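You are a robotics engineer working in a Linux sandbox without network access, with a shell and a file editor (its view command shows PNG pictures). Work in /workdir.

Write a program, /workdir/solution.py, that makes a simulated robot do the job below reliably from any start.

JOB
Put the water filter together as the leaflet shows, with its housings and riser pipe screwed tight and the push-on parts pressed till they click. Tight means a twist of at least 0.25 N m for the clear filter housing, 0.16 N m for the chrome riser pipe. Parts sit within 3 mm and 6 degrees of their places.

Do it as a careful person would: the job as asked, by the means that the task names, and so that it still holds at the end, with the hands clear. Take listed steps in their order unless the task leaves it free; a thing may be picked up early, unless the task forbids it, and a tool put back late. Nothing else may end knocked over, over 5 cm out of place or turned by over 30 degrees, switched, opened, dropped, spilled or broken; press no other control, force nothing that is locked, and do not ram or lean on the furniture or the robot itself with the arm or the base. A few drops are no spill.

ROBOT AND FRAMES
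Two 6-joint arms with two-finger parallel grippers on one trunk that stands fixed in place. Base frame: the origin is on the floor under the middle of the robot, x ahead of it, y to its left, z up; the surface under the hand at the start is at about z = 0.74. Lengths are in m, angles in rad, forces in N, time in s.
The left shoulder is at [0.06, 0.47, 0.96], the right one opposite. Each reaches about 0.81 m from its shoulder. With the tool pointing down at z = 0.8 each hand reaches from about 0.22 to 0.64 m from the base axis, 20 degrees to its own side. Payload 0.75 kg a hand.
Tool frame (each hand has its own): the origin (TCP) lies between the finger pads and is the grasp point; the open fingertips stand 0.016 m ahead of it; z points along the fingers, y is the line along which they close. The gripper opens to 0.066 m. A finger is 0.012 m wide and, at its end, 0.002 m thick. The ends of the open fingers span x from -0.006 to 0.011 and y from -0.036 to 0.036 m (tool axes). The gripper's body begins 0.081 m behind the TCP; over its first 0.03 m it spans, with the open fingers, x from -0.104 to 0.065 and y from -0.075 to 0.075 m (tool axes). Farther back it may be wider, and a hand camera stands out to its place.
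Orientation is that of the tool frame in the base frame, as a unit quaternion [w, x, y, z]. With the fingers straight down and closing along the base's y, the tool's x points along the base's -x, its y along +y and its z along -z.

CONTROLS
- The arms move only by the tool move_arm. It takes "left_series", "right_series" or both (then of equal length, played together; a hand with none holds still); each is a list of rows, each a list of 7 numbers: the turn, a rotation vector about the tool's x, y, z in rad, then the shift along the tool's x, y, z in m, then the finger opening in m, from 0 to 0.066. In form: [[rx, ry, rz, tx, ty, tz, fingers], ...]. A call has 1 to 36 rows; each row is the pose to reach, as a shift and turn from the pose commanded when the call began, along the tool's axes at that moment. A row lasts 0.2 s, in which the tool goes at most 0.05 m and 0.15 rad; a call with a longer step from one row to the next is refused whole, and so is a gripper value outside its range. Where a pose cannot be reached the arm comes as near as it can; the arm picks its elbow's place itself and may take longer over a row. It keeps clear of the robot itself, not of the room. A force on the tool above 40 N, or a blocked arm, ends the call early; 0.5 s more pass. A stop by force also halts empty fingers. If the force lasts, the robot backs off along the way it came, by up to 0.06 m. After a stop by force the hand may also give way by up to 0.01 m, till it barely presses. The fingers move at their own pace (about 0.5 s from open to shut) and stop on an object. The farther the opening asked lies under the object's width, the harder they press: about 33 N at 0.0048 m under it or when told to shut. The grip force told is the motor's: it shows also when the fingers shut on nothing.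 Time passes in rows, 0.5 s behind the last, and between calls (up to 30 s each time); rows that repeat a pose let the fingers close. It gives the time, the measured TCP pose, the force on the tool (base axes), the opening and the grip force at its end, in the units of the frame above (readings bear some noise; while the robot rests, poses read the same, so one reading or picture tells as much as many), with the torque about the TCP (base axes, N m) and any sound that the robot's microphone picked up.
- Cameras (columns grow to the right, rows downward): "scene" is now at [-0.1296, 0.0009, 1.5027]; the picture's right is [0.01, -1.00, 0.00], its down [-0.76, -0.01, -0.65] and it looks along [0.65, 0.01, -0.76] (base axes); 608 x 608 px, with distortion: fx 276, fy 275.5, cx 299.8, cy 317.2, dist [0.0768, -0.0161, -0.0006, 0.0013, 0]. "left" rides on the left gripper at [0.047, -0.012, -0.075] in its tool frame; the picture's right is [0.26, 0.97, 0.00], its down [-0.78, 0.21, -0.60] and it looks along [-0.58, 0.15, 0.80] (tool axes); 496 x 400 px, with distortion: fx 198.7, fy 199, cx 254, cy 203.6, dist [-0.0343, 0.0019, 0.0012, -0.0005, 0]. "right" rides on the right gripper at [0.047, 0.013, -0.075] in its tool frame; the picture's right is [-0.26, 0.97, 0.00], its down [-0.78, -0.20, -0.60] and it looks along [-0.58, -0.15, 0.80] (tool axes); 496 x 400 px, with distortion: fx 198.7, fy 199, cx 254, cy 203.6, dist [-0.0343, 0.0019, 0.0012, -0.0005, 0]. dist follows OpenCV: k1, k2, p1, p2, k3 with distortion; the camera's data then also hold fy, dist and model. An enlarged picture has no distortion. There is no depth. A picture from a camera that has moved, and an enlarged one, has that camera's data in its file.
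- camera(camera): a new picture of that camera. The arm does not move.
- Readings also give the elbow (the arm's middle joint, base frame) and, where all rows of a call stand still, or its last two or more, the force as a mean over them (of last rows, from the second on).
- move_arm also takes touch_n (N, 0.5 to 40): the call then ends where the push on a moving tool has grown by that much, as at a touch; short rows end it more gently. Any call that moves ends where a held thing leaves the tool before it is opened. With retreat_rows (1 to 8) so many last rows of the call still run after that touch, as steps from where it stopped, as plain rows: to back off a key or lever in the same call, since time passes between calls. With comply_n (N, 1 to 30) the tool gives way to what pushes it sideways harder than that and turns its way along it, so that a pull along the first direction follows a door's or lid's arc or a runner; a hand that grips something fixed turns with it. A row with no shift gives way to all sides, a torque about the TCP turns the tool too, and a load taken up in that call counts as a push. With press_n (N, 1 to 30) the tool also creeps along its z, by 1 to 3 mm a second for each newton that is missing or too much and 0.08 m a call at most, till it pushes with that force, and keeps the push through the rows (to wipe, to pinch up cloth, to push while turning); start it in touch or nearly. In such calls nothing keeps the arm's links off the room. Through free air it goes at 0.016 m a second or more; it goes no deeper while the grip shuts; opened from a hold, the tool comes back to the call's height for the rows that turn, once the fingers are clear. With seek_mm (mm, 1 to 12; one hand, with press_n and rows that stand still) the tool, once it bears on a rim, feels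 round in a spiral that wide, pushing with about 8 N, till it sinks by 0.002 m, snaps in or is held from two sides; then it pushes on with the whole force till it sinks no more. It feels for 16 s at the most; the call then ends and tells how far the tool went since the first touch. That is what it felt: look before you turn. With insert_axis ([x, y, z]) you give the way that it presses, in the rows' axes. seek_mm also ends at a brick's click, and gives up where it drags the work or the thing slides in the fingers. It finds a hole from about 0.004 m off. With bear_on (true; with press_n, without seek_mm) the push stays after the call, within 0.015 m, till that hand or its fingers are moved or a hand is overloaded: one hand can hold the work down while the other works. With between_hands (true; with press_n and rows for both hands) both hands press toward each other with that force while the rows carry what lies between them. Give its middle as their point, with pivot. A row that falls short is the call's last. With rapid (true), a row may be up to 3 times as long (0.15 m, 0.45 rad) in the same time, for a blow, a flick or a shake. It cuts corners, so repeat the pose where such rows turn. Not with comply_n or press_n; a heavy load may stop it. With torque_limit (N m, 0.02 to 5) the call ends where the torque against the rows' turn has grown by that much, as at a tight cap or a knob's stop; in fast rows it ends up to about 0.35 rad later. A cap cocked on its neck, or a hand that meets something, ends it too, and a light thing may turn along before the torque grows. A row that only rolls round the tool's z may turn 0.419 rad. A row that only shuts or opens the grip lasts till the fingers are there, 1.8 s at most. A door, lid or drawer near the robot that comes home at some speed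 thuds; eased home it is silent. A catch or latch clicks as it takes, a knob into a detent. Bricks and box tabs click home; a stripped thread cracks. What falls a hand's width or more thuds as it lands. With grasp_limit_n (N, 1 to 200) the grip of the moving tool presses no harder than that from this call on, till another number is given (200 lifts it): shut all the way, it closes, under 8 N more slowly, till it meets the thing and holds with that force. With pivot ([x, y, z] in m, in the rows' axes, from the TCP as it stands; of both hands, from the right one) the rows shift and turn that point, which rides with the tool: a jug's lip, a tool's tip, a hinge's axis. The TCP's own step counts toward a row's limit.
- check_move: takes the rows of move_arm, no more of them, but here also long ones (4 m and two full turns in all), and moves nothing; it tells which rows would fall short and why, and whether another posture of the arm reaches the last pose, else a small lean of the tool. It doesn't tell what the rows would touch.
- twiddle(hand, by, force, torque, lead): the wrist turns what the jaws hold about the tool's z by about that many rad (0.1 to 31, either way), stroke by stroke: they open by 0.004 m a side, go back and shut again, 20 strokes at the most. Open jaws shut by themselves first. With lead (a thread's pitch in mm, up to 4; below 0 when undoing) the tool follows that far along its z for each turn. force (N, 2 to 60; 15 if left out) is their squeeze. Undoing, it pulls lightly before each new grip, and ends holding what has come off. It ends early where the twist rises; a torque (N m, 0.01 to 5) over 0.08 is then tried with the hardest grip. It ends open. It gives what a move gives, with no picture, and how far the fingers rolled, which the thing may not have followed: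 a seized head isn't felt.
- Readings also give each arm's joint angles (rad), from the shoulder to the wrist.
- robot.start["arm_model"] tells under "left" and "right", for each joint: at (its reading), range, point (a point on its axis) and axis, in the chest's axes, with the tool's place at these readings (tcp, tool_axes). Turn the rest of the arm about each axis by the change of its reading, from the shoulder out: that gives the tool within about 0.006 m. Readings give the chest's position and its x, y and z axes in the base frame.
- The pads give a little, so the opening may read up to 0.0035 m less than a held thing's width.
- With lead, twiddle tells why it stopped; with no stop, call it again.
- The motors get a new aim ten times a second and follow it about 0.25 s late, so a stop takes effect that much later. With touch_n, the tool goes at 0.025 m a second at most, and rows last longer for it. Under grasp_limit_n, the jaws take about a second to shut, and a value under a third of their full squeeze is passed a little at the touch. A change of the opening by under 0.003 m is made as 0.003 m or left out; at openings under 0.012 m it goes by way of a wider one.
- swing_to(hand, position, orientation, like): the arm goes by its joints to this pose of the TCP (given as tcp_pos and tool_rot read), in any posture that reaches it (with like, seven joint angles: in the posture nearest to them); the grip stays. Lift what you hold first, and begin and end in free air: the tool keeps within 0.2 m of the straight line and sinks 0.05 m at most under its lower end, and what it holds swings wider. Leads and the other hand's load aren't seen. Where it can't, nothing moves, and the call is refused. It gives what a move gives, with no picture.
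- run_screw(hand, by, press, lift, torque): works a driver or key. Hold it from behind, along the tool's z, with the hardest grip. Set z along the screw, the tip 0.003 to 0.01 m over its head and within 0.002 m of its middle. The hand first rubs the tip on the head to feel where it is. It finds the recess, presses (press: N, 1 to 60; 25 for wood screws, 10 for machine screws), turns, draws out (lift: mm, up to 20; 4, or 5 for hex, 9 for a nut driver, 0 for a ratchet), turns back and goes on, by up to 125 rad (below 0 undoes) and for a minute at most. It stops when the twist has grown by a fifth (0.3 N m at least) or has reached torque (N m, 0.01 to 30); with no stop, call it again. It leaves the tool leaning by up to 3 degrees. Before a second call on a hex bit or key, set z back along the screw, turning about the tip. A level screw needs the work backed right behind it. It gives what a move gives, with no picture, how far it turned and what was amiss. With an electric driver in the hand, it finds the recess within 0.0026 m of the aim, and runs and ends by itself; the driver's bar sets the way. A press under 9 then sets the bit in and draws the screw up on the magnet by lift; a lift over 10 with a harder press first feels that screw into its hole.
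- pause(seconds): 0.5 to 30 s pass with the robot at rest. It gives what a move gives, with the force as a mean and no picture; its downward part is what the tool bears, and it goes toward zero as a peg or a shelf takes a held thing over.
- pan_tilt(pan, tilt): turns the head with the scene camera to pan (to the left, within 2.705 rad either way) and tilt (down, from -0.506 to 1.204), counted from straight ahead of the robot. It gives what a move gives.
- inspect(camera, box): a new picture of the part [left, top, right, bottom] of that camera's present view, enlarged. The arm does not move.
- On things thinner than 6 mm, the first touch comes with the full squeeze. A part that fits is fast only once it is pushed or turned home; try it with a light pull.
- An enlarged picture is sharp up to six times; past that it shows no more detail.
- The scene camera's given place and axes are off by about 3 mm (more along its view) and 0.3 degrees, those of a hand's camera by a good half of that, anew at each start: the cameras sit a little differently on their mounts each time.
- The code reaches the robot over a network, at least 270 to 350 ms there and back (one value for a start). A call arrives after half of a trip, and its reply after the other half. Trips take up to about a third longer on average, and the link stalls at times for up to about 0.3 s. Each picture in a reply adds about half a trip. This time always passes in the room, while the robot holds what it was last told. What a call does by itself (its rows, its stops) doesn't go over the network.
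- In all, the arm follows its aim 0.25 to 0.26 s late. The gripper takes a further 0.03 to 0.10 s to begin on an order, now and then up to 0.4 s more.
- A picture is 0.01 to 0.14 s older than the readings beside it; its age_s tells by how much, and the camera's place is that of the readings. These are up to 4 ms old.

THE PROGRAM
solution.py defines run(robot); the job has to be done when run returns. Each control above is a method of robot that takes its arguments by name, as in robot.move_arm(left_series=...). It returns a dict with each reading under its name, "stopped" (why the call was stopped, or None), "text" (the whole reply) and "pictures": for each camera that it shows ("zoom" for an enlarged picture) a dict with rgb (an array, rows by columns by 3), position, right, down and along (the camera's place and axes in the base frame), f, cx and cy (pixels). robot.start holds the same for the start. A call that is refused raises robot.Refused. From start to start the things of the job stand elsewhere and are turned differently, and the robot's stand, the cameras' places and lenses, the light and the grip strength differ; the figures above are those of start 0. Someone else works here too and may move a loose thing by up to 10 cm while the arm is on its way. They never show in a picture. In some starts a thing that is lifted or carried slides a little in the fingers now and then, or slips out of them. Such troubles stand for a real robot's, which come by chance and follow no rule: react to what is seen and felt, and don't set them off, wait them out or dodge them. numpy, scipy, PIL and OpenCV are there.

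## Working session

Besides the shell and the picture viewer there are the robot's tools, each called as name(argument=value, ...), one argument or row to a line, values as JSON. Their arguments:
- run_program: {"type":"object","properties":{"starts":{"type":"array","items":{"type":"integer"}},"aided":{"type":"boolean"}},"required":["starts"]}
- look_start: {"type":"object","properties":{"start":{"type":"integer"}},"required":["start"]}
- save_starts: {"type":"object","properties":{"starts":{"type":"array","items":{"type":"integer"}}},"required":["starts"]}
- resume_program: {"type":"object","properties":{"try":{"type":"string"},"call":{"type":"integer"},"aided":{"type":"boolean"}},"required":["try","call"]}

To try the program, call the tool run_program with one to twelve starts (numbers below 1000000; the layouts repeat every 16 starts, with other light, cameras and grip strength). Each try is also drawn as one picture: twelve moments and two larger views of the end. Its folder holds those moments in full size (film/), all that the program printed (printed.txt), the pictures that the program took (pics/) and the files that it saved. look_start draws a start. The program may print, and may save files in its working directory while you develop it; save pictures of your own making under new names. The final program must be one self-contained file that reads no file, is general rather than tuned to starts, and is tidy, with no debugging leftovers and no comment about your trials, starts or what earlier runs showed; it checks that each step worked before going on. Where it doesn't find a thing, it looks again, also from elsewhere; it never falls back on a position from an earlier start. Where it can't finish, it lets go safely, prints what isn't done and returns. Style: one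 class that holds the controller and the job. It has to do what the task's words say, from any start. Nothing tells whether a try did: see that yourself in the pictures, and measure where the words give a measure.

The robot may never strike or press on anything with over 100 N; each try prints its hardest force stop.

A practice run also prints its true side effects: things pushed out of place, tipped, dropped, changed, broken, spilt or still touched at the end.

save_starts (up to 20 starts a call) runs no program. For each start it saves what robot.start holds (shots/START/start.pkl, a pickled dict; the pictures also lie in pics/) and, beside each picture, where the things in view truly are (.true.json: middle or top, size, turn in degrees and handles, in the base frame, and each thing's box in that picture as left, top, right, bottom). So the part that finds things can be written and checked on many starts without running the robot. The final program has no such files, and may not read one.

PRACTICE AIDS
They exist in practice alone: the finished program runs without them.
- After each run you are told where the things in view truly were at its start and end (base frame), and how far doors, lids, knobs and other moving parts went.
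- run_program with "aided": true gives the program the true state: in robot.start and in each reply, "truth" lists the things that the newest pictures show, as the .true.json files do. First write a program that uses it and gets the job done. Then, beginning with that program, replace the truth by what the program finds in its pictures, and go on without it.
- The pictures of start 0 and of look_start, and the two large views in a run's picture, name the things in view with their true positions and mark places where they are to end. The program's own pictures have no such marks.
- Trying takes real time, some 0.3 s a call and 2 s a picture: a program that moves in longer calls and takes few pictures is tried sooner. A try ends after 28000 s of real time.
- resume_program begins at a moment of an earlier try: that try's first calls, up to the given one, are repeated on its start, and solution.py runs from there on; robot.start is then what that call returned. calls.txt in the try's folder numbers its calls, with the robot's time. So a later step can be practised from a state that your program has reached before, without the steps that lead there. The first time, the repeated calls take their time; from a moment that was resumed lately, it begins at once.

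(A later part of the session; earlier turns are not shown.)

```bash
cd /workdir; sed -n 331,640p prog/f_job.py
```

```text
        if not self.state.any() or not self.sight(self.picture("scene", self.base()[:3, 3], 0.4)):
            paints = paints_in(plan.rgb, white_in(plan.rgb))
            score, T = locate_large(plan, paints, self.assembly, PI)
            if score < 1.2:
                raise RuntimeError("the base isn't found")
            self.shift_base(T, 0.01)
            self.sight(self.picture("scene", T[:3, 3], 0.4))
        return plan

    def shift_base(self, T, doubt):
        self.state[:3] = *T[:2, 3], bearing(T[:3, 0])
        self.doubt_base(doubt)

    def doubt_base(self, shift):
        self.cov[:3, :3] += np.diag([shift, shift, 5 * shift]) ** 2

    def find(self, part, view, paints):
        """Looks for a part where its paint shows in the view, and checks each such place with a second camera."""
        best, heights = (0.0, None), relief(self.things())
        seeds = patches(view, paints, part.shape, 4) + ([] if part.last is None else [project(view, part.last)])
        for seed in seeds:
            if best[0] > SURE or not in_frame(view, seed):
                continue
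            point = on_level(view, seed, TABLE + 0.03)
            camera = nearest_hand(point) if view.camera == "scene" else "scene"
            if camera != "scene" and not self.faces(camera, point, 0.08):
                self.look(camera, point, 0.33)
            second = self.screen([self.picture(camera, point, 2 * part.shape.radius + 0.1)])
            best = max(best, locate([view] + second, paints, part.kind, seed, heights), key=lambda match: match[0])
        if best[0] > PLAUSIBLE:
            part.pose = best[1]
            strike_out(view, paints, part.shape, part.pose)

    def survey(self, plan):
        """Checks the loose parts that are known, and looks for the others: from above, then from the hands."""
        for part in self.loose():
            found = track(self.screen([plan], part), part.shape, part.pose, resting_prior(0.002, 0.001, 0.01, 0.03))
            if found.quality < 0.3:
                part.pose, part.last = None, apply(part.pose, part.shape.centre)
        plan.hides, paints = None, self.paints_of(plan)
        missing = sorted((part for part in self.parts if part.pose is None), key=lambda part: list(SHAPES).index(part.kind))
        for part in missing:
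            self.find(part, plan, paints)
        for hand, (x, y) in product(HANDS, ((0.45, 0), (0.42, 0.3), (0.65, 0.2), (0.3, 0.1))):
            missing, point = [part for part in missing if part.pose is None], np.array([x, -y * SIDE[hand], TABLE])
            if missing and self.look(hand, point, 0.33, leans=(0.2, 0.5)):
                view = self.screen([self.picture(hand, point, 0.5)])[0]
                paints = self.paints_of(view)
                for part in missing:
                    self.find(part, view, paints)

    # ------------------------------------------------------------ planning

    def grasp_costs(self, kind, T, maps, rise=0.05, hands=HANDS):
        """For each hand, the cost of each grasp on a part at the pose T, from where it is also to rise."""
        poses, widths, _ = grasps(kind)
        return {hand: self.effort(hand, T @ poses, widths[:, None], maps, rise) for hand in hands}

    def seat_costs(self, step, maps):
        z = step.rest if step.strokes else max(step.seat, step.rest - 0.003) if step.shoulder else step.rest
        return self.grasp_costs(step.kind, self.base() @ at(step.x, 0, z), maps, step.stops[0] + 0.02 - z)

    def spots(self, part, maps, hands):
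        """A few level and free places on the table, within easy reach of these hands."""
        places = grid(np.arange(self.front + 0.05, 0.7, 0.015), np.arange(-0.5, 0.5, 0.015), [0])
        places[:, 2] = maps[-2][cells(places)]
        level = np.isclose(maps[2], TABLE) | (abs(maps[2] - TABLE - 0.008) < 0.0015)
        room = np.minimum(*[cv2.distanceTransform(np.uint8(area), cv2.DIST_L2, 5)[cells(places)] * CELL + slack
                            for area, slack in ((level, 0.02), (maps[2] < TABLE + 0.013, 0))]) - part.shape.radius
        cost = np.where(room > 0.015, -2 * np.minimum(room, 0.07), np.inf)
        cost += np.max([abs(norm(places[:, :2] - SHOULDER[hand][:2]) - 0.4) for hand in hands], 0)
        chosen = []
        while len(chosen) < 3 and cost.min() < np.inf:
            chosen.append(places[cost.argmin()])
            cost[norm(places - chosen[-1]) < 0.07] = np.inf
        return chosen

    def plan(self, step, part, detour):
        """The best way to take a part to its seat, or else, by way of detour, to a place from where it can get there."""
        kind, maps = part.kind, obstacles(self.things(part))
        places, plans = self.seat_costs(step, maps), []
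        flips = [np.eye(4)] + [at(z=0.08) @ rx(PI)] * (HOLDS[kind] is CARTRIDGE_HOLDS)
        for T in part.pose @ np.array(flips):
            picks = self.grasp_costs(kind, T, maps)
            plans.append(SimpleNamespace(**best_pair(kind, picks, places, True), start=T, rest=None))
            hands = {min(HANDS, key=lambda hand: costs[hand].min()) for costs in (picks, places)}
            if not detour or min(picks[hand].min() for hand in HANDS) == np.inf:
                continue
            for spot, (turn, span, _) in product(self.spots(part, maps, hands), RESTS[kind]):
                for heading in np.arange(0, max(span, 0.1), PI / 6):
                    rest = at(*spot) @ rz(heading) @ laid(part.shape, turn)
                    there = self.grasp_costs(kind, rest, maps, hands=hands)
                    first = best_pair(kind, picks, there, False)
                    first["cost"] += best_pair(kind, there, places, True)["cost"] + 1 + (abs(turn[2, 2]) < 0.5)
                    plans.append(SimpleNamespace(**first, start=T, rest=rest))
        best = min(plans, key=lambda plan: plan.cost)
        best.step, best.part = step, part
        return best

    def next_plan(self, steps):
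        """The best move for any of these steps; seats far from the hand go first, so that it needn't reach over others."""
        def order(plan):
            return plan.cost - 15 * norm(apply(self.base(), np.array([plan.step.x, 0, 0])) - SHOULDER[plan.hand])

        plans = [self.plan(step, part, False) for step in steps for part in self.loose(step.kind)]
        if not plans:
            raise RuntimeError(f"the {steps[0].kind} isn't found")
        if min(plan.cost for plan in plans) > 6:
            plans = [self.plan(step, part, True) for step in steps[:1] for part in self.loose(step.kind)] + plans
        best = min(plans, key=order)
        if best.cost == np.inf:
            raise RuntimeError(f"no grasp takes the {best.part.kind} to its seat")
        return best

    # ------------------------------------------------------------ handling

    def take(self, plan):
        """Picks the part up. Gives False if it lies too far from where the plan expects it."""
        hand, part, arm = plan.hand, plan.part, self.arms[plan.hand]
        arm.opening = min(plan.width + PLAY, WIDE)
        self.travel(hand, self.backed(hand, plan.start @ plan.grasp))
        centre = apply(plan.start, part.shape.centre)
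        views = self.screen([self.picture(camera, centre, 2 * part.shape.radius + 0.07) for camera in (hand, "scene")], part)
        views[0].play = 0.0003
        found = track(views, part.shape, plan.start, resting_prior(0.007, 0.003, 0.05, 0.1))
        if found.quality < 0.3:
            part.pose, part.last = None, centre
            raise RuntimeError(f"the {part.kind} isn't where it was")
        part.pose, T = found.pose, found.pose @ plan.grasp
        if norm(found.offset[3:]) > 0.012 or norm(found.offset[:3]) > 0.25:
            return False
        self.settle(hand, self.backed(hand, T, 0.03), 0.0012)
        self.move(hand, T, 0.008)
        self.grip(hand, 0)
        grasp = inv(part.pose) @ self.tool(hand)
        grasp = grasp @ at(y=(inv(grasp) @ plan.grasp)[1, 3])
        arm.load, part.pose, part.last = SimpleNamespace(part=part, grasp=grasp, width=plan.width), None, centre
        if self.grips(hand, plan.width):
            self.move(hand, at(z=0.04) @ self.tool(hand), 0.01)
        if not self.grips(hand, plan.width):
            raise RuntimeError(f"the {part.kind} isn't in the fingers")
        return True

    def measure_load(self, hand, views, slip):
        """Finds how the part sits in the fingers, where it may have slid by about slip. Gives its pose."""
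        load, tool = self.arms[hand].load, self.tool(hand)
        T = tool @ inv(load.grasp)
        load.part.last = apply(T, load.part.shape.centre)
        if not self.grips(hand, load.width):
            raise RuntimeError(f"the {load.part.kind} has left the fingers")
        spread = np.kron(np.eye(2), tool[:3, :3])
        spread[3:, :3] = np.cross(tool[:3, :3].T, load.part.last - tool[:3, 3]).T
        spread *= np.array([0.01, 0.01, 0.01, 0.001, 0.001, 0.001]) + slip * np.array([4, 25, 4, 1, 0.25, 1])
        found = track(self.screen(views, load.part), load.part.shape, T, spread @ spread.T)
        if found.quality < 0.22:
            raise RuntimeError(f"the {load.part.kind} can't be made out in the fingers")
        load.grasp = inv(found.pose) @ tool
        return found.pose

    def put_down(self, hand, rest):
        load = self.arms[hand].load
        self.travel(hand, at(z=0.03) @ rest @ load.grasp)
        centre = apply(at(z=0.03) @ rest, load.part.shape.centre)
        self.measure_load(hand, [self.picture(camera, centre, 0.16) for camera in (hand, "scene")], 0.004)
        self.settle(hand, at(z=0.012) @ rest @ load.grasp, 0.0015)
        self.move(hand, at(z=-0.001) @ rest @ load.grasp, 0.004)
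        load.part.pose = rest
        self.let_go(hand, load.width)

    def insert(self, hand, step, spin):
        """Brings the held part over its seat, lines it up by sight and lowers it."""
        load, slip = self.arms[hand].load, 0.004

        def seat(z):
            return self.base() @ at(step.x, 0, z) @ rz(spin)

        def hover(z, tolerance, tries):
            self.settle(hand, seat(z) @ load.grasp, tolerance, tries, inv(load.grasp)[:3, 3])

        self.look(OTHER[hand], seat(step.stops[-1])[:3, 3], 0.36, leans=(0.7, 1.0))
        self.travel(hand, seat(step.stops[0] + 0.018) @ load.grasp)
        heights = [step.stops[0] + 0.018] + [stop + 0.007 for stop in step.stops]
        for _ in range(5):
            for z in heights + heights[-1:] * 2:
                hover(z, 0.002, 2)
                views, before = self.views_of_seat(seat(z)[:3, 3], 0.2), load.grasp
                self.measure_load(hand, views, slip)
                change, slip = size_of(before @ inv(load.grasp)), 0.001
                if z == heights[-1] and norm(change[3:]) < 0.001 and norm(change[:2]) < 0.03:
                    break
                hover(z, 0.002, 2)
            hover(step.stops[-1] + 0.003, 0.0009, 5)
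            if self.lower(hand, step, seat(0)):
                load.part.seat = at(step.x, 0, step.rest) @ rz(spin)
                return
            self.move(hand, at(z=0.008) @ self.tool(hand), 0.004)
            heights, slip = heights[-1:], 0.002
        raise RuntimeError(f"the {step.kind} doesn't go on its seat")

    def lower(self, hand, step, seat):
        """Lowers the held part the last bit, and presses it if it is a push fit. Gives whether it went in."""
        grasp = self.arms[hand].load.grasp
        self.snapped = False
        self.move(hand, at(z=step.rest) @ seat @ grasp, 0.003)
        if step.kind == "ring":
            return True
        for newtons in (4, 9, 14, 19, 22) if step.shoulder else (3, 7):
            self.press(hand, at(z=step.seat if step.shoulder else step.rest) @ seat @ grasp, newtons)
            height = (self.tool(hand) @ inv(grasp))[2, 3] - TABLE - step.rest
            if self.snapped or (height < 0.0025 and not step.shoulder) or (height > 0.003 and newtons > 5):
                break
        self.relax(hand)
        self.doubt_base(0.0007)
        step.fast = self.snapped and bool(step.shoulder)
        return step.fast or height <= 0.003

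    def push_home(self, step):
        """Presses a push-on part with the fingertips on its shoulder."""
        (z, width), part = step.shoulder, step.part
        maps, options = obstacles(self.things(part)), []
        for hand, lean, roll in product(HANDS, LEANS[:6], (0, PI)):
            grasp = rz(AZIMUTHS) @ hold(z + 0.003 * np.sin(lean), lean, roll, 0.016) @ at(-0.002 * np.cos(roll) * (lean > 0))
            tools = part.pose @ grasp
            cost = self.effort(hand, tools, width, maps) + 2 * lean
            options.append((cost.min(), hand, tools[cost.argmin()]))
        cost, hand, T = min(options, key=lambda option: option[0])
        if cost == np.inf:
            raise RuntimeError(f"no hand reaches the {part.kind} to press it")
        self.arms[hand].opening, self.snapped = width + PLAY if width else 0, False
        self.travel(hand, self.backed(hand, T))
        self.views_of_seat(part.pose[:3, 3], 0.2)
        self.settle(hand, at(z=0.004) @ T @ at(z=-0.02 * bool(width)), 0.001)
        self.settle(hand, at(z=0.004) @ T, 0.001, 2)
        self.grip(hand, 0)
        self.move(hand, T, 0.002)
        for newtons in (10, 18, 24, 29, 33):
            if not self.snapped:
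                self.press(hand, at(z=-0.002) @ T, newtons)
        self.relax(hand)
        self.doubt_base(0.002)
        step.fast = self.snapped
        self.grip(hand, width + PLAY if width else 0)
        self.move(hand, at(z=0.004) @ self.tool(hand), 0.004)
        self.move(hand, self.backed(hand, self.tool(hand)))

    def plan_strokes(self, part, how):
        """The hand, the grasp and the range of headings that turn a part best."""
        maps, options = obstacles(self.things(part)), []
        foot = at(*part.pose[:3, 3])
        for hand, lean, roll in product(HANDS, LEANS[:7], (0, PI)):
            grasp = hold(how.z, lean, roll, how.reach)
            if in_gripper(apply(inv(grasp), part.shape.hull), how.width + 0.003, 0.001 * (how.width > 0.02)).any():
                continue
            headings = bearing(foot[:3, 3] - SHOULDER[hand]) + np.arange(-27, 28) * 0.1
            tools = foot @ rz(headings) @ grasp
            costs = self.effort(hand, tools, how.width, maps)
            costs[1:][abs(np.diff(self.joints(hand, tools), axis=0)).max(1) > 0.3] = np.inf
            cost, first, last = best_stretch(costs, (3, 5, 7, 10, 14, 18, 24, 32, 44))
            options.append((cost + lean, hand, grasp, headings[first], headings[last]))
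        cost, *best = min(options, key=lambda option: option[0])
        if cost == np.inf:
            raise RuntimeError(f"no hand has room to turn the {part.kind}")
        return best

    def twist(self, hand):
        """The clockwise torque about the vertical that the hand exerts, from the part of it along the tool."""
        along = self.tool(hand)[:3, 2]
        return (along @ self.reading[hand + "_moment"] + 0.03) / along[2]

    def turn(self, step, how, angle):
        """Turns a fitted part clockwise, stroke by stroke, by angle or till it is tight. Gives whether it is."""
        part, sense, left, firm = step.part, np.sign(angle), abs(angle), 0
        hand, grasp, first, last = self.plan_strokes(part, how)
        start, opening = last if sense > 0 else first, how.width + PLAY + 0.004

        def tools(turned):
            return at(*apply(self.base(), part.seat[:3, 3])) @ rz(start - sense * turned) @ grasp

        self.arms[hand].opening = min(opening, WIDE)
        self.travel(hand, self.backed(hand, tools(0)))
        self.views_of_seat(part.pose[:3, 3], 0.2)
        self.doubt_base(0.003)
        self.settle(hand, self.backed(hand, tools(0), 0.035), 0.002)
        self.move(hand, tools(0), 0.01)
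        while True:
            self.settle(hand, tools(0), 0.0015, 2)
            self.grip(hand, 0, how.squeeze if firm < 4 else 200)
            if not self.grips(hand, how.width):
                raise RuntimeError(f"the {part.kind} isn't between the fingers")
            span = min(max(left, 0.2 * bool(firm)), last - first)
            arc = np.linspace(0, span, int(span / 0.1) + 2)
            for piece in np.array_split(arc[1:], len(arc) // 2 if how.tight else 1):
                self.follow(hand, self.joints(hand, at(z=-step.pitch * sense * piece / 2 / PI) @ tools(piece)))
                share = self.twist(hand) / how.tight if how.tight else 0
                firm = firm + 1 if share > 0.7 else 0
                if firm:
                    break
            left, step.turned = left - piece[-1], step.turned + piece[-1]
            part.seat = part.seat @ rz(-sense * piece[-1])
            part.seat[2, 3] = max(part.seat[2, 3] - step.pitch * piece[-1] / 2 / PI, step.seat)
            tight = firm >= 4 and share > 1
            if tight or firm > 12 or (left < 0.02 and not firm):
                self.let_go(hand, how.width)
                return tight
            self.relax(hand)
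            self.grip(hand, opening)
            self.follow(hand, self.joints(hand, tools(arc[arc < piece[-1]][::-1])), learn=True)

    def seat_of(self, step, z):
        """Where a part is on the base, if it is on its seat with its foot near the height z. Else None."""
```

```bash
cd /workdir; sed -n 641,871p prog/f_job.py; cat prog/z_dev.py
```

```text
        part = step.part
        part.seat[2, 3] = z
        for hand in (None, nearest_hand(apply(self.base(), part.seat[:3, 3]))):
            point = apply(self.base() @ part.seat, part.shape.centre / 2)
            if hand:
                self.look(hand, point, 0.2, leans=(0.6, 0.9))
            views = self.screen(self.views_of_seat(point, 0.2), part)
            found = track(views, part.shape, self.base() @ part.seat, resting_prior(0.0015, 0.003, 0.03, 0.15))
            seat = inv(self.base()) @ found.pose
            if found.quality > 0.25 and norm(seat[:2, 3] - [step.x, 0]) < 0.0028 and seat[2, 2] > np.cos(0.09):
                return seat
        return None

    def check(self, step, z):
        seat = self.seat_of(step, z)
        if seat is None:
            raise RuntimeError(f"the {step.kind} isn't on its seat")
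        return seat

    def screw(self, step):
        coarse, fine = step.strokes
        if not step.turned:
            self.check(step, step.rest)
        if coarse.angle - step.turned > 0.3:
            self.turn(step, coarse, coarse.angle - step.turned)
        step.fast = self.turn(step, fine, fine.angle)
        if not step.fast:
            raise RuntimeError(f"the {step.kind} doesn't get tight")

    def secure(self, step):
        """Screws, presses or swivels a part that has been put on, and checks that it is home."""
        part = step.part
        if step.strokes and not step.fast:
            self.screw(step)
        if step.shoulder and not step.fast:
            self.check(step, step.rest)
            self.push_home(step)
        for _ in range(4):
            seat = self.check(step, step.seat)
            askew = bearing(seat[:3, 0]) if part.kind == "spout" else 0
            if abs(askew) < 0.045:
                break
            part.seat = at(step.x, 0, step.seat) @ rz(askew)
            self.turn(step, SWIVEL, askew + 2 * PI * (askew < -PI / 2))
        if abs(seat[2, 3] - step.seat) > (0.004 if step.fast else 0.002) or abs(askew) > 0.09:
            raise RuntimeError(f"the {part.kind} isn't home")
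        if step.strokes:
            self.built_in.append(part)
            self.assembly = shape(*self.assembly.pieces, *[moved(piece, part.seat) for piece in part.shape.pieces])
        step.done = True

    # ------------------------------------------------------------ bringing the base within reach

    def reach_cost(self, bases):
        """How hard it is to get the parts to their seats with the base at each of these poses."""
        cost = np.zeros(len(bases))
        for step in sum(self.steps, []):
            where = apply(bases, np.array([[step.x, 0, 0]]))[:, 0, :2]
            far = {hand: (over(norm(where - SHOULDER[hand][:2]) - step.reach) / 0.015) ** 2 for hand in HANDS}
            hands = [nearest_hand(part.pose[:3, 3]) for part in self.loose(step.kind)] or HANDS
            cost += np.mean([np.minimum(far[hand], far[OTHER[hand]] + 0.6) for hand in hands], 0)
        return cost

    def plan_drag(self):
        """The first of up to three pivots about the base's ends that are worth making: (the end to pull, angle)."""
        taken = widened(relief(self.things(BASE)), 0.008) > TABLE + 0.002
        taken[:cells(np.array([self.front + 0.005, 0]))[0]] = True
        rim = BASE.hull[(abs(BASE.hull[:, :2]) > [0.153, 0.041]).any(1)][::2]
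        states = [(self.reach_cost(self.base()[None])[0], 0, self.base(), None)]
        best = states[0]
        for _ in range(3):
            following = []
            for (_, paid, T, first), end, sense in product(states, (-1, 1), (-1, 1)):
                angles = sense * 0.06 * np.arange(11)
                poses = T @ about(np.array([-end * PIVOT_X, 0, 0]), rz(angles))
                boss = apply(poses, np.array([[end * BOSS_X[2], 0, 0]]))[:, 0, :2]
                within_reach = np.max([np.cumprod(norm(boss - SHOULDER[hand][:2]) < 0.725) for hand in HANDS], 0)
                overlap = taken[cells(apply(poses, rim))].sum(1)
                possible = np.flatnonzero(within_reach * np.cumprod(overlap <= overlap[0]))[2:]
                following += [(paid + 2.5 + 3 * abs(angle) + left, paid + 2.5 + 3 * abs(angle), U, first or (end, angle))
                              for angle, U, left in zip(angles[possible], poses[possible], self.reach_cost(poses[possible]))]
            states = sorted(following, key=lambda state: state[0])[:40]
            best = min([best] + states, key=lambda state: state[0])
        return best[3]

    def plan_boss_grip(self, end, angle):
        """The hand and the grasp, in the base's frame, for pulling one end round by its boss."""
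        maps, options = obstacles(self.things(BASE)), []
        turned = self.base() @ about(np.array([-end * PIVOT_X, 0, 0]), rz(angle))
        for hand, lean, roll in product(HANDS, LEANS[2:6], (0, PI)):
            grasp = at(end * BOSS_X[2]) @ rz(AZIMUTHS) @ hold(0.0395, lean, roll, 0.0104)
            tools = self.base() @ grasp
            cost = (self.effort(hand, tools, BOSS_WIDTH, maps)
                    + self.effort(hand, turned @ grasp, BOSS_WIDTH, maps) + 3 * abs(np.sin(AZIMUTHS)))
            options.append((cost.min(), hand, grasp[cost.argmin()]))
        cost, *best = min(options, key=lambda option: option[0])
        if cost == np.inf:
            raise RuntimeError("no hand reaches the base to turn it")
        return best

    def drag(self, end, angle):
        """Pivots the base about one end, pulling no harder than it takes."""
        hand, grasp = self.plan_boss_grip(end, angle)
        pivot, boss, before = np.array([-end * PIVOT_X, 0, 0]), np.array([end * BOSS_X[2], 0, 0]), self.base()
        self.arms[hand].opening = BOSS_WIDTH + PLAY + 0.004
        self.travel(hand, self.backed(hand, before @ grasp))
        self.views_of_seat(apply(before, boss), 0.25)
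        before, turned, newtons = self.base(), 0.0, 7.0
        self.settle(hand, self.backed(hand, before @ grasp, 0.025), 0.001)
        self.move(hand, before @ grasp, 0.008)
        self.grip(hand, 0)
        try:
            while abs(turned) < abs(angle) - 0.015 and newtons < 20 and self.grips(hand, BOSS_WIDTH):
                T = before @ about(pivot, rz(turned + 0.03 * np.sign(angle)))
                command = self.pushing(hand, T @ grasp, newtons * end * np.sign(angle) * T[:3, 1] + 3 * UP)
                self.drive(hand, np.linspace(self.arms[hand].command, command, 4)[1:])
                now = bearing(end * (apply(inv(before) @ self.tool(hand) @ inv(grasp), boss) - pivot))
                newtons, turned = newtons + np.clip(1.5 - 50 * abs(now - turned), -1.5, 1.5), now
        finally:
            self.shift_base(before @ about(pivot, rz(turned)), 0.006)
            self.let_go(hand, BOSS_WIDTH + 0.004)
        self.views_of_seat(self.base()[:3, 3], 0.4)

    # ------------------------------------------------------------ the job

    def advance(self, steps):
        """Makes one move toward these steps."""
        drag = self.plan_drag() if self.drags < 6 and all(part.seat is None for part in self.parts) else None
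        if drag:
            self.drags += 1
            return self.drag(*drag)
        for step in steps:
            if step.part:
                return self.secure(step)
        plan = self.next_plan(steps)
        if not self.take(plan):
            return
        if plan.rest is not None:
            return self.put_down(plan.hand, plan.rest @ rz(plan.spin))
        self.insert(plan.hand, plan.step, plan.spin)
        plan.step.part = plan.part
        self.let_go(plan.hand, plan.width)
        self.secure(plan.step)

    def free_hands(self):
        """Puts down what is held and draws the fingers off what they grip."""
        for hand, arm in self.arms.items():
            if arm.load and self.grips(hand, arm.load.width) and not arm.halted:
                self.set_aside(hand)
            elif arm.load or arm.opening == 0:
                self.let_go(hand, max(self.reading[hand + "_opening"], arm.load.width if arm.load else 0))

    def review(self, step):
        """Counts a part that was put on as loose again, if it hasn't stayed on its seat or its thread hasn't taken."""
        part = step.part
        if step.fast or (step.strokes and 0 < step.turned < step.strokes[0].angle):
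            return
        seat = self.seat_of(step, part.seat[2, 3])
        if step.turned:
            stays = seat is None or seat[2, 3] < step.rest - 0.002
        else:
            stays = seat is not None and seat[2, 3] < (step.rest if step.strokes or step.shoulder else step.seat) + 0.002
        if stays:
            return
        part.pose, part.last = None if seat is None else self.base() @ seat, apply(self.base() @ part.seat, part.shape.centre)
        part.seat, step.part, step.turned = None, None, 0

    def recover(self):
        """After a mishap: gets the hands clear and finds out where things are."""
        self.free_hands()
        self.doubt_base(0.003)
        plan = self.survey_table()
        for step in sum(self.steps, []):
            if step.part and not step.done:
                self.review(step)
        self.survey(plan)

    def set_aside(self, hand):
        """Puts the held part down on a free place."""
        load, maps, options = self.arms[hand].load, obstacles(self.things()), []
        for spot, (turn, span, likely) in product(self.spots(load.part, maps, [hand]), RESTS[load.part.kind]):
            spins = rz(AZIMUTHS if load.part.kind != "spout" else np.zeros(1))
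            rests = (at(*spot) @ rz(AZIMUTHS[:, None]) @ laid(load.part.shape, turn) @ spins).reshape(-1, 4, 4)
            tools = rests @ load.grasp
            cost = self.effort(hand, tools, load.width, maps) + (span > 0) + 20 * (1 - likely)
            options.append((cost.min(), rests[cost.argmin()]))
        self.put_down(hand, min(options, key=lambda option: option[0])[1])

    def prepare(self):
        for hand in HANDS:
            self.resync(hand)
        self.survey_table()
        for hand in HANDS:
            self.calibrate(hand)
        self.survey(self.survey_table())

    def run(self):
        mishaps, ready, lost = 0, False, False
        while mishaps < 14:
            steps = next(([step for step in group if not step.done] for group in self.steps
                          if not all(step.done for step in group)), None)
            if steps is None:
                break
            try:
                if not ready:
                    self.prepare()
                    ready = True
                elif lost:
                    self.recover()
                lost = False
                self.advance(steps)
            except (RuntimeError, self.robot.Refused) as mishap:
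                print(f"Trying again: {mishap}.")
                mishaps, lost = mishaps + 1, True
                for hand, arm in self.arms.items():
                    arm.unlucky.append(self.tool(hand))
        self.finish()

    def finish(self):
        try:
            self.free_hands()
            for hand in HANDS:
                self.park(hand)
        except (RuntimeError, self.robot.Refused) as mishap:
            print(f"Could not get the hands clear: {mishap}.")
        undone = [step.kind for step in sum(self.steps, []) if not step.done]
        print("Not fitted: " + ", ".join(undone) + "." if undone else "The water filter is assembled.")


def run(robot):
    FilterJob(robot).run()


# ================================================================ development only
import pickle, time, traceback, io, json, os
np.set_printoptions(precision=1, suppress=True, linewidth=200)
KEY = {'base': 'base', 'ring': 'ring', 'white s': 'white', 'black': 'black', 'green m': 'green', 'clear': 'housing', 'riser': 'riser',
       'spout': 'spout', 'knob': 'knob', 'connector': 'connector'}
def tkind(t): return ([v for k, v in KEY.items() if k in t['name']] + [t['name']])[0]
NAMED = {**SHAPES, 'BASE': BASE, 'GB': GREEN_BOARD, 'BB': BEIGE_BOARD, 'LEAF': LEAFLET}
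CFG = json.load(open('/workdir/cfg.json'))
LOG = open('log.txt', 'w', buffering=1)
DEV = SimpleNamespace(t=0, n=0, truth=[], pics=0, job=None, depth=0, views=[])
def log(*a): print('%4d %6.1f %s' % (DEV.n, DEV.t, ' ' * DEV.depth), *a, file=LOG)

class Proxy:
    def __init__(s, robot): s.r, s.start, s.Refused = robot, robot.start, robot.Refused
    def __getattr__(s, name):
        f = getattr(s.r, name)
        def call(**k):
            try: r = f(**k)
            except s.Refused as e:
                DEV.n += CFG.get('count_refused', 0); log('REFUSED', name, str(e)[:300]); raise
            DEV.n += 1; DEV.t = r.get('time_s', DEV.t)
            if r.get('truth'):
                new = r['truth']; DEV.truth = new + [t for t in DEV.truth if not any(t['name'] == a['name'] and (norm(np.subtract(t['centre'], a['centre'])) < .03 or tkind(t) not in ('ring', 'housing')) for a in new)]
            if r.get('heard'): log('HEARD', r['heard'])
            if r.get('stopped') or 'out of reach' in r['text']: log('STOP', name, r.get('stopped'), '|', ' '.join(l for l in r['text'].split('\n') if 'reach' in l or 'stop' in l)[:400])
            return r
        return call

def vs_truth(kind, T, thing=None):
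    thing = thing or SHAPES[kind]; c = apply(T, thing.centre); L = [t for t in DEV.truth if tkind(t) == kind]
    if not L: return 'no truth'
    t = min(L, key=lambda t: norm(t['centre'] - c)); B = [t for t in DEV.truth if tkind(t) == 'base']
    e = (DEV.job.base()[:3, 3] + .024 * UP - B[0]['centre']) if B else 0
    return 'd=%s%s tilt %d/%d' % ((c - t['centre'] - e) * 1000, '' if B else '(abs)', np.degrees(np.arccos(min(T[2, 2], 1))), t['tilt'])

def on_base(kind, P):
    B = [t for t in DEV.truth if tkind(t) == 'base']
    if not B: return ''
    T = at(*B[0]['centre'][:2], TABLE) @ rz(np.radians(B[0]['yaw']))
    L = [(apply(inv(T), np.array(t['centre'])), t) for t in DEV.truth if tkind(t) == kind]
    return ' '.join('%s t%d y%d' % (np.round(p * 1000), t['tilt'], np.degrees(wrap(np.radians(t['yaw'] - B[0]['yaw'])))) for p, t in L if norm(p[:2]) < .2 and abs(p[1]) < .07 and norm(t['centre'] - P[:3, 3]) < .06)

def overlay(tag, views, thing, T, size=360):
    ims = []
    for v in views:
        k = 2; im = cv2.resize(v.rgb, None, fx=k, fy=k, interpolation=cv2.INTER_CUBIC)
        for p in seen_edges(v, thing, T)[1][:, 1::2].reshape(-1, 2): cv2.circle(im, (int(round((p[0] + .5) * k - .5)), int(round((p[1] + .5) * k - .5))), 1, (255, 0, 255), -1)
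        c = apply(T, thing.centre); half = min(max(1.5 * thing.radius, .045) * scale_at(v, c) * k, 600); u = project(v, c) * k; s = size / 2 / half
        ims.append(cv2.warpAffine(cv2.GaussianBlur(im, (0, 0), max(.3, .35 / s)), np.array([[s, 0, size / 2 - s * u[0]], [0, s, size / 2 - s * u[1]]]), (size, size)))
    os.makedirs('ov', exist_ok=True); cv2.imwrite('ov/%04d_%s.jpg' % (DEV.n, tag), np.hstack(ims)[..., ::-1], [cv2.IMWRITE_JPEG_QUALITY, 88])

class P(pickle.Pickler):
    def persistent_id(s, o):
        if isinstance(o, SimpleNamespace):
            for k, v in NAMED.items():
                if v is o: return k
class U(pickle.Unpickler):
    def persistent_load(s, k): return NAMED[k]

_track, _locate, _large = track, locate, locate_large
def track(views, thing, T, prior):
    r = _track(views, thing, T, prior); DEV.fit, DEV.views = r, views
    name = ([k for k, v in NAMED.items() if v is thing] + ['BASE'])[0]
    if name != 'BASE' and CFG.get('ov', 1) or r.quality < .3: overlay(name, views, thing, r.pose)
    if name != 'BASE': log('track', name, ''.join(v.camera[0] for v in views), 'q%.2f n%d' % (r.quality, r.count), 'off', np.int32(r.offset[:3] * 1000), r.offset[3:] * 1000, vs_truth(name, r.pose), on_base(name, r.pose))
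    return r
def locate(views, paints, kind, seed, heights):
    r = _locate(views, paints, kind, seed, heights)
    log('locate', kind, ''.join(v.camera[0] for v in views), '%.2f' % r[0], '' if r[1] is None else vs_truth(kind, r[1]))
    if r[1] is not None: overlay('loc_' + kind, views, SHAPES[kind], r[1])
    return r
def locate_large(view, paints, thing, span):
    r = _large(view, paints, thing, span); log('large', ([k for k, v in NAMED.items() if v is thing] + ['BASE'])[0], '%.2f' % r[0], '' if r[1] is None else (r[1][:2, 3] * 1000, round(np.degrees(bearing(r[1][:3, 0])))))
    return r

def desc(G): return 'lean%.1f%s az%.1f z%.0f' % (np.arccos(np.clip(-G[2, 2], -1, 1)), 'u' if G[2, 0] > 0 else 'd', bearing(G[:3, 2]), G[2, 3] * 1000)

class Dev(FilterJob):
    def sight(s, view):
        b = s.state.copy(); ok = super().sight(view); f = DEV.fit
        if not ok or CFG.get('sight', 0) or norm(f.offset[3:]) > .002: log('sight', view.camera, ok, 'q%.2f n%d' % (f.quality, f.count), 'off', f.offset * 1000)
        return ok
    def calibrate(s, hand):
        super().calibrate(hand); log('cal', hand, s.state[SLOTS[hand]] * 1000, 'base', s.state[:3] * 1000, vs_truth('base', s.base(), SimpleNamespace(centre=.024 * UP)))
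    def next_plan(s, steps):
        t = time.process_time(); p = super().next_plan(steps)
        log('PLAN', p.part.kind, p.step.x, p.hand, '%.1f' % p.cost, desc(p.grasp), 'spin %.2f' % p.spin, 'rest' if p.rest is not None else '', '%.1fs' % (time.process_time() - t)); return p
    def plan_strokes(s, part, how):
        r = super().plan_strokes(part, how); log('strokes', r[0], desc(r[1]), '%.1f' % (r[3] - r[2])); return r
    def twist(s, hand):
        r = super().twist(hand); DEV.tw.append(round(r, 2)); return r
    def recover(s):
        DEV.mis = getattr(DEV, 'mis', 0) + 1
        if DEV.mis > CFG.get('mis', 99): raise KeyboardInterrupt
        super().recover()
    def turn(s, step, how, angle):
        DEV.tw = []; a = bearing(step.part.seat[:3, 0]); z = step.part.seat[2, 3]
        try: return super().turn(step, how, angle)
        finally: log('turned', step.kind, 'dz %.1f' % ((z - step.part.seat[2, 3]) * 1000), 'twist', *DEV.tw)
    def press(s, hand, T, newtons):
        super().press(hand, T, newtons); log('press', newtons, 'dz', (s.tool(hand)[:3, 3] - T[:3, 3]) * 1000, 'F', np.array(s.reading[hand + '_ft_force']), 'op', s.reading[hand + '_opening'])
    def grip(s, hand, opening, squeeze=200):
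        super().grip(hand, opening, squeeze)
        if opening == 0 and hasattr(DEV, 'tw'): DEV.tw.append('|%.2f|' % FilterJob.twist(s, hand))
        if opening == 0 and DEV.quiet < 2: log('grip', s.reading[hand + '_opening'], s.reading[hand + '_grip_force'])
        DEV.quiet += 1 - 2 * (opening > 0) * 0
    def settle(s, hand, T, tolerance, *a):
        super().settle(hand, T, tolerance, *a); m = (s.tool(hand) - T)[:3, 3]
        if norm(m) > 2 * tolerance: log('unsettled', m * 1000, 'tol', tolerance * 1000)
    def advance(s, steps):
        os.makedirs('st', exist_ok=True); d = {k: v for k, v in vars(s).items() if k not in ('robot', 'assembly', 'prepare')}
        with open('st/%04d.pkl' % DEV.n, 'wb') as f: P(f).dump(d)
        log('=== ADVANCE', steps[0].kind, 'cpu %.0f' % time.process_time(), *[(t['centre'], t['yaw']) for t in DEV.truth if tkind(t) == 'base'])
        if steps[0].kind == CFG.get('until') or DEV.t > CFG.get('tmax', 1e9): raise KeyboardInterrupt
        super().advance(steps)
    def prepare(s):
        if CFG.get('resume'):
            d = U(open(CFG['resume'], 'rb')).load(); vars(s).update(d); DEV.n = int(os.path.basename(CFG['resume'])[:4]); s.note(s.robot.r.pause(seconds=.5)); DEV.n += 1
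            s.assembly = shape(*BASE.pieces, *[moved(piece, part.seat) for part in s.built_in for piece in part.shape.pieces])
            for new, old in zip(sum(LEAFLET_STEPS, []), sum(s.steps, [])): vars(old).update({'turned': 0, 'fast': False, **vars(old), **vars(new)})
            for arm in s.arms.values(): vars(arm).update({"halted": False, "unlucky": [], **vars(arm)})
            raise Resumed
        super().prepare()
class Resumed(Exception): pass

def traced(name):
    f = getattr(Dev, name)
    def g(s, *a, **k):
        log(name, *[x if isinstance(x, (str, int, float)) else getattr(x, 'kind', '') for x in a]); DEV.depth += 1; DEV.quiet = 0
        try: return f(s, *a, **k)
        except RuntimeError as e:
            if not getattr(e, 'told', 0): log('MISHAP', e); e.told = 1
            raise
        finally: DEV.depth -= 1
    setattr(Dev, name, g)
for name in 'survey take put_down insert lower push_home turn seat_of secure drag recover review set_aside finish'.split():
    if hasattr(Dev, name): traced(name)

def run(robot):
    job = DEV.job = Dev.__new__(Dev) if CFG.get('resume') else Dev(Proxy(robot)); DEV.quiet = 0; job.robot = Proxy(robot); job.snapped = False
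    try:
        if CFG.get('resume'):
            try: job.prepare()
            except Resumed: job.prepare = lambda: None
        if CFG.get('exp'): exec(open(CFG['exp']).read(), globals()); experiment(job)
        else: job.run()
    except KeyboardInterrupt: log('until')
    except Exception: log('CRASH', traceback.format_exc()); print(traceback.format_exc()[-600:])
    import resource
    log('END cpu %.0f mem %d' % (time.process_time(), resource.getrusage(0).ru_maxrss / 1000), 'undone', [s.kind for s in sum(job.steps, []) if not s.done])
```

```bash
cd /workdir; cat tmp/lib.py tmp/bench.py tmp/b2.py tmp/dry.py tmp/ed.py tmp/dg.py; nproc; free -g; ls runs | tail -12; du -sh runs
```

```text
import pickle,glob,sys,time,os
os.environ['OMP_NUM_THREADS']=os.environ['OPENBLAS_NUM_THREADS']='1'
for f in sorted(glob.glob('/workdir/prog/[a-f]_*.py')): exec(compile(open(f).read(),f,'exec'))
from PIL import Image
np.set_printoptions(precision=1,suppress=True,linewidth=200)
DIRS=sorted(glob.glob('/workdir/runs/02[78]*'))
def load(i): return pickle.load(open(DIRS[i]+'/data.pkl','rb'))
def draw(view,thing,T,im=None,k=1,col=(255,0,0)):
    im=cv2.resize(view.rgb,None,fx=k,fy=k,interpolation=cv2.INTER_CUBIC) if im is None else im
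    P,uv,n,c=seen_edges(view,thing,T)
    for v in uv.reshape(-1,2): im[int(round((v[1]+.5)*k-.5)),int(round((v[0]+.5)*k-.5))]=col
    return im
KEY={'base':'base','ring':'ring','white s':'white','black':'black','green m':'green','clear':'housing','riser':'riser','spout':'spout','knob':'knob','connector':'connector','green h':'gboard','beige':'bboard'}
def kind(t): return [v for k,v in KEY.items() if k in t['name']].__add__([t['name']])[0]
NAMED = {**SHAPES, 'BASE': BASE, 'GB': GREEN_BOARD, 'BB': BEIGE_BOARD, 'LEAF': LEAFLET}
class U_(pickle.Unpickler):
    def persistent_load(s, k): return NAMED[k]
def state(p):
    J=FilterJob.__new__(FilterJob); vars(J).update(U_(open('/workdir/runs/'+p,'rb')).load()); J.robot=SimpleNamespace(Refused=KeyError)
    for new, old in zip(sum(LEAFLET_STEPS, []), sum(J.steps, [])): vars(old).update(vars(new))
    J.assembly = shape(*BASE.pieces, *[moved(piece, part.seat) for part in J.built_in for piece in part.shape.pieces]); return J
def desc(G): return 'l%.1f%s'%(np.arccos(np.clip(-G[2,2],-1,1)),'u' if G[2,0]>0 else 'd')
import json
@lru_cache(None)
def zooms(run):
    F=sorted(glob.glob('/workdir/runs/%s/pics/*_zoom.png'%run),key=lambda f:int(os.path.basename(f).split('_')[0]))
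    return dict(zip([int(l.split()[0]) for l in open('/workdir/runs/%s/calls.txt'%run) if 'inspect' in l],[f[:-4] for f in F]))
def pic(run,n,J,camera=None):
    p=zooms(run)[n]; d=json.load(open(p+'.json')); d['rgb']=np.array(Image.open(p+'.png').convert('RGB')); v=as_view(d)
    v.camera='scene' if v.told[2,3]>1.45 else min(HANDS,key=lambda h:norm(v.told[:3,3]-SHOULDER[h])) if camera is None else camera; v.play=.0015
    if v.camera!='scene': v.q=inverse(v.camera,v.told@inv(J.arms[v.camera].mount))
    v.pose=J.camera_pose(v,J.state); return v
def first_state(run): return state(run+'/st/'+sorted(os.listdir('/workdir/runs/'+run+'/st'))[0])
def plan_of(run,J):
    L=[l.split() for l in open('/workdir/runs/'+run+'/log.txt') if ' large LEAF' in l]; n=int(L[1][0])
    plan=plan_view([pic(run,k,J) for k in range(n-7,n+1)]); paints=paints_in(plan.rgb,white_in(plan.rgb))
    plan.rgb=plan.rgb[:np.flatnonzero(paints["wood"].mean(1) > 80).max() - 22]; plan.camera='scene'; return plan
exec(open('/workdir/tmp/lib.py').read())
KINDS=[a for a in sys.argv[1:] if a in SHAPES] or ['riser','spout']
def truth_of(i):
    D=load(i%16); TR=list(D['truth']); return TR+list({t['name']:t for v in D['views'] for t in v[2] if t['name'] not in [a['name'] for a in TR]}.values())
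def cases(run):
    p='/workdir/tmp/b_%s.pkl'%run; J=first_state(run)
    if not os.path.exists(p):
        n0=int([l.split() for l in open('/workdir/runs/'+run+'/log.txt') if ' large LEAF' in l][1][0]); n1=int(sorted(os.listdir('/workdir/runs/'+run+'/st'))[0][:4])
        pickle.dump((plan_of(run,J),[v for v in (pic(run,n,J) for n in zooms(run) if n0<n<=n1) if v.camera!='scene']),open(p,'wb'))
    return (J,*pickle.load(open(p,'rb')))
_bf=best_fit; ALL=[]
def best_fit(*a):
    r=_bf(*a); ALL.append(r); return r
for run in ['040_start%d'%i for i in (0,1,2,3,4,5,7,8)]+[a for a in sys.argv[1:] if '_start' in a]:
    J,plan,views=cases(run); TR=truth_of(int(run.split('start')[1])); e=(J.base()[:3,3]-[t for t in TR if kind(t)=='base'][0]['centre'])*[1,1,0]
    for k in KINDS:
        keep=[(p,p.pose) for p in J.parts]
        for p in J.parts:
            if list(SHAPES).index(p.kind)>=list(SHAPES).index(KINDS[0] if k in('riser','spout') else k): p.pose=None
        P=J.paints_of(plan); H=relief(J.things()); good=[]; bad=[]; t0=time.process_time()
        for seed in patches(plan,P,SHAPES[k],4):
            pt=on_level(plan,seed,TABLE+.03); v=min(views,key=lambda v:norm(project(v,pt)/v.rgb.shape[1::-1]-.5)+abs(v.rgb.shape[0]/scale_at(v,pt)-2*SHAPES[k].radius-.1))
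            v.hides=blocker(v.pose[:3,3],H,[],[]); ALL.clear(); locate([plan,v],P,k,seed,H)
            for (s,T),r in zip(ALL,RESTS[k]):
                if T is None: continue
                t=min([t for t in TR if kind(t)==k],key=lambda t:norm(t['centre']-T[:3,3])); d=apply(T,SHAPES[k].centre)-t['centre']-e
                ok=norm(d)<(.0065 if k in('spout','white','black','green','knob','ring') else .012) and abs(np.degrees(np.arccos(T[2,2]))-t['tilt'])<20
                (good if ok else bad).append((round(s*r[2],2),int(norm(d)*1000)))
        print(run[-6:],k[:5],'good',*['%.2f/%d'%g for g in sorted(good)[::-1][:3]],' bad',*['%.2f/%d'%g for g in sorted(bad)[::-1][:2]],'%.1fs'%(time.process_time()-t0),end=' || ' if k!=KINDS[-1] else '\n',flush=True)
        for p,T in keep: p.pose=T
src=open('/workdir/tmp/bench.py').read()
src=src.replace("r=_bf(*a); ALL.append(r); return r","r=_bf(*a); ALL.append(r); global A; A=a; return r")
src=src.replace("(good if ok else bad).append((round(s*r[2],2),int(norm(d)*1000)))","(good if ok else bad).append((round(s*r[2],2),int(norm(d)*1000))); REC.append((run,k,ok,s,T,[plan,v],P))")
REC=[]
src=src.replace("print(run[-6:]","(lambda *a,**k:0)(run[-6:]")
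exec(src)
ims=[]
for run in sorted({r[0] for r in REC}):
    for k in KINDS:
        for ok in (True,False):
            L=[r for r in REC if r[:3]==(run,k,ok)]
            if not L: continue
            _,_,_,s,T,V,P=max(L,key=lambda r:r[3]); th=SHAPES[k]; o=[]
            for v in V:
                PP=P if v is V[0] else paints_in(v.rgb,WH(v)) if 0 else paints_in(v.rgb,white_in(v.rgb)); sc=scale_at(v,T[:3,3]); co=max(2,sc*.001)
                f=fit([v],th,T,resting_prior(1e-5,1e-5,1e-4,1e-4)); e=search(v,th,[T],2*co,co); m=search(v,th,[T],2*co,co,PP)
                if not m: o.append('-'); continue
                o.append('q%.2f e%.2f p%.2f u%.2f'%(f.quality,e[0][0],m[0][0]-e[0][0],unexplained(v,PP['chrome'],th,slid(v,th,T,m[0][2]))))
                if run[-1] in '28' and (k=='riser' or ok):
                    im=draw(v,th,T,col=(255,0,255)); c=project(v,apply(T,th.centre)); z=240/(.14*sc); M=np.array([[z,0,120-z*c[0]],[0,z,120-z*c[1]]])
                    ims+=[cv2.warpAffine(im,M,(240,240))]+([cv2.warpAffine(np.dstack([PP['chrome']]*3),M,(240,240))] if v is V[1] else [])
            print(run[-1],k,'OK ' if ok else 'bad','%.2f'%s,' | '.join(o))
Image.fromarray(np.vstack([np.hstack(ims[k:k+6]) for k in range(0,len(ims)-5,6)])).save('/tmp/m.png')
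exec(open('/workdir/tmp/lib.py').read())
START=pickle.load(open(sorted(glob.glob('/workdir/shots/*/start.pkl'))[0],'rb'))
def desc(G):
    z=G[:3,2]; return 'b%.1f%s'%(np.arccos(np.clip(-z[2],-1,1)),'u' if G[2,0]>0 else 'd')
def setup(i,jit=None):
    D=load(i); J=FilterJob(SimpleNamespace(start=START,Refused=KeyError)); sv=pickle.load(open(f'tmp/sv{i}.pkl','rb')); d=dict(sv)
    J.props=[SimpleNamespace(shape=s,pose=d[k]) for k,s in (('leaflet',LEAFLET),('gboard',GREEN_BOARD),('bboard',BEIGE_BOARD))]
    J.shift_base(d['base'],0); J.front=min(d['gboard'][0,3],d['bboard'][0,3])-.17; H=relief(J.props)
    TR=[t for t in D['truth']]; TR+=list({t['name']:t for v in D['views'] for t in v[2] if t['name'] not in [a['name'] for a in TR]}.values())
    e=(d['base'][:3,3]-[t for t in TR if kind(t)=='base'][0]['centre'])*[1,1,0]; sv=[a for a in sv]
    for p in J.parts:
        k=[n for n,a in enumerate(sv) if a[0]==p.kind][0]; T=sv.pop(k)[1]; c=apply(T,p.shape.centre); L=[t for t in TR if kind(t)==p.kind]
        if L and p.kind not in('ring','housing'):
            t=L[0]
            if norm(t['centre']+e-c)>.015 or abs(np.degrees(np.arccos(T[2,2]))-t['tilt'])>20:
                R=rz(np.radians(t['yaw']))@ry(np.radians(t['tilt'])); T=at(*(t['centre']+e-apply(R,p.shape.centre)))@R
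        p.pose=set_down(p.shape,T,H)
    return J
def dry(J,tag):
    out=[]; t0=time.process_time()
    for n in range(6):
        d=J.plan_drag()
        if not d: break
        try: h,g=J.plan_boss_grip(*d)
        except RuntimeError as e: out.append('DRAGFAIL'); break
        out.append('drag(%d,%.2f,%s)'%(*d,h[0])); J.shift_base(J.base()@about(np.array([-d[0]*PIVOT_X,0,0]),rz(d[1])),0)
    out.append('rc%.1f'%J.reach_cost(J.base()[None])[0])
    for grp in J.steps:
        for n in range(9):
            steps=[s for s in grp if not s.done]
            if not steps: break
            try: p=J.next_plan(steps)
            except RuntimeError as e: out.append('FAIL:'+steps[0].kind); steps[0].done=True; continue
            out.append('%s%s%s%.1f'%(p.part.kind[:3],p.hand[0].upper(),'>' if p.rest is not None else ':',p.cost)+(desc(p.grasp) if '-v' in sys.argv else ''))
            if p.rest is not None: p.part.pose=p.rest@rz(p.spin); continue
            st=p.step; p.part.seat=at(st.x,0,st.rest)@rz(p.spin); J.things()
            for how in list(st.strokes)+([SWIVEL] if st.kind=='spout' and p.spin else []):
                try: h,g,a,b=J.plan_strokes(p.part,how); out[-1]+='[%s%s %.1f]'%(h[0],desc(g),b-a)
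                except RuntimeError: out[-1]+='[FAIL]'
            p.part.seat=at(st.x,0,st.seat); st.done=True
    print(tag,' '.join(out),'%.0fs'%(time.process_time()-t0),flush=True)
if __name__=='__main__':
    for i in [int(a) for a in sys.argv[1:] if a!='-v']: dry(setup(i),i)
def rep(f,a,b,n=1):
    p='/workdir/prog/'+[x for x in __import__('os').listdir('/workdir/prog') if x.startswith(f)][0]; s=open(p).read()
    assert s.count(a)>=1 and (n==0 or s.count(a)==n),(f,s.count(a),a); open(p,'w').write(s.replace(a,b))
def method(name,new,f='f'):
    import re
    p='/workdir/prog/'+[x for x in __import__('os').listdir('/workdir/prog') if x.startswith(f)][0]; s=open(p).read()
    ind='    ' if f=='f' else ''
    m=re.search(r'^%sdef %s\(.*?(?=^\n+%s\S|\Z)'%(ind,name,' {0,4}' if ind else ''),s,re.S|re.M); assert m,name
    open(p,'w').write(s[:m.start()]+(new.strip('\n')+'\n' if new else '')+s[m.end()+(0 if new else 1):])
import sys,glob,re
from collections import defaultdict
Q=defaultdict(list)
for d in sorted(glob.glob('/workdir/runs/%s_*'%sys.argv[1]),key=lambda d:int(d.split('start')[1])):
    L=open(d+'/log.txt').read().split('\n'); out=[]; ctx=''; y0=None; tight=[]; plans=[]
    for l in L:
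        w=l.split()
        if len(w)<3: continue
        if w[2] in('take','insert','seat_of','put_down','survey'): ctx=w[2]
        if w[2]=='PLAN': plans.append(w[3][:2]+w[5][0].upper()+('>' if ' rest' in l else '')+('%.0f'%float(w[6]) if float(w[6])>3.5 else ''))
        if w[2]=='drag': plans.append('DRAG')
        if w[2]=='push_home': plans.append('PUSH')
        if w[2]=='turn' and w[3]=='spout': plans.append('SWIVEL')
        if w[2]=='track' and ctx!='survey': Q[w[3],ctx].append(float(w[5][1:]))
        if w[2]=='locate' and float(w[5])>0:
            m=re.search(r'd=\[(.*?)\]',l); e=max(abs(float(v)) for v in m.group(1).split()) if m else 0
            Q[w[3],'loc' if e<8 else 'LOCBAD'].append(float(w[5]))
        if w[2]=='track' and ctx=='seat_of' and w[3] in('housing','riser'):
            m=re.findall(r'\[ *(-?\d+)\. +(-?\d+)\. +(\d+)\.\] t\d+ y(-?\d+)',l)
            if m:
                x,_,z,y=map(int,m[0])
                if z in(88,87,89) or (w[3]=='riser' and z>78): y0=y
                elif y0 is not None: tight.append('%s%d'%(w[3][0],(y0-y+180)%360-180)); y0=None
        if w[2] in('MISHAP','STOP','REFUSED','CRASH','unsettled') or 'thud' in l or 'crack' in l or (w[2]=='sight' and 'False' in l and '-s' in sys.argv): out.append('   '+' '.join(w[:1]+w[2:])[:110])
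        if w[2]=='END': end=' '.join(w[1:])[:70]
    print(d.split('/')[-1],end,'|',*tight); print('  ',*plans)
    prev=None
    for o in out:
        if o.split()[1:]!=prev: print(o)
        prev=o.split()[1:]
if '-q' in sys.argv:
    for k in sorted(Q): v=sorted(Q[k]); print(k,len(v),v[:4],v[len(v)//2],v[-1])
2
               total        used        free      shared  buff/cache   available
Mem:               3           0           3           0           0           3
Swap:              0           0           0
036_start6
037_start6
038_start6
039_start6
040_start0
040_start1
040_start2
040_start3
040_start4
040_start5
040_start7
040_start8
2.6G	runs
```

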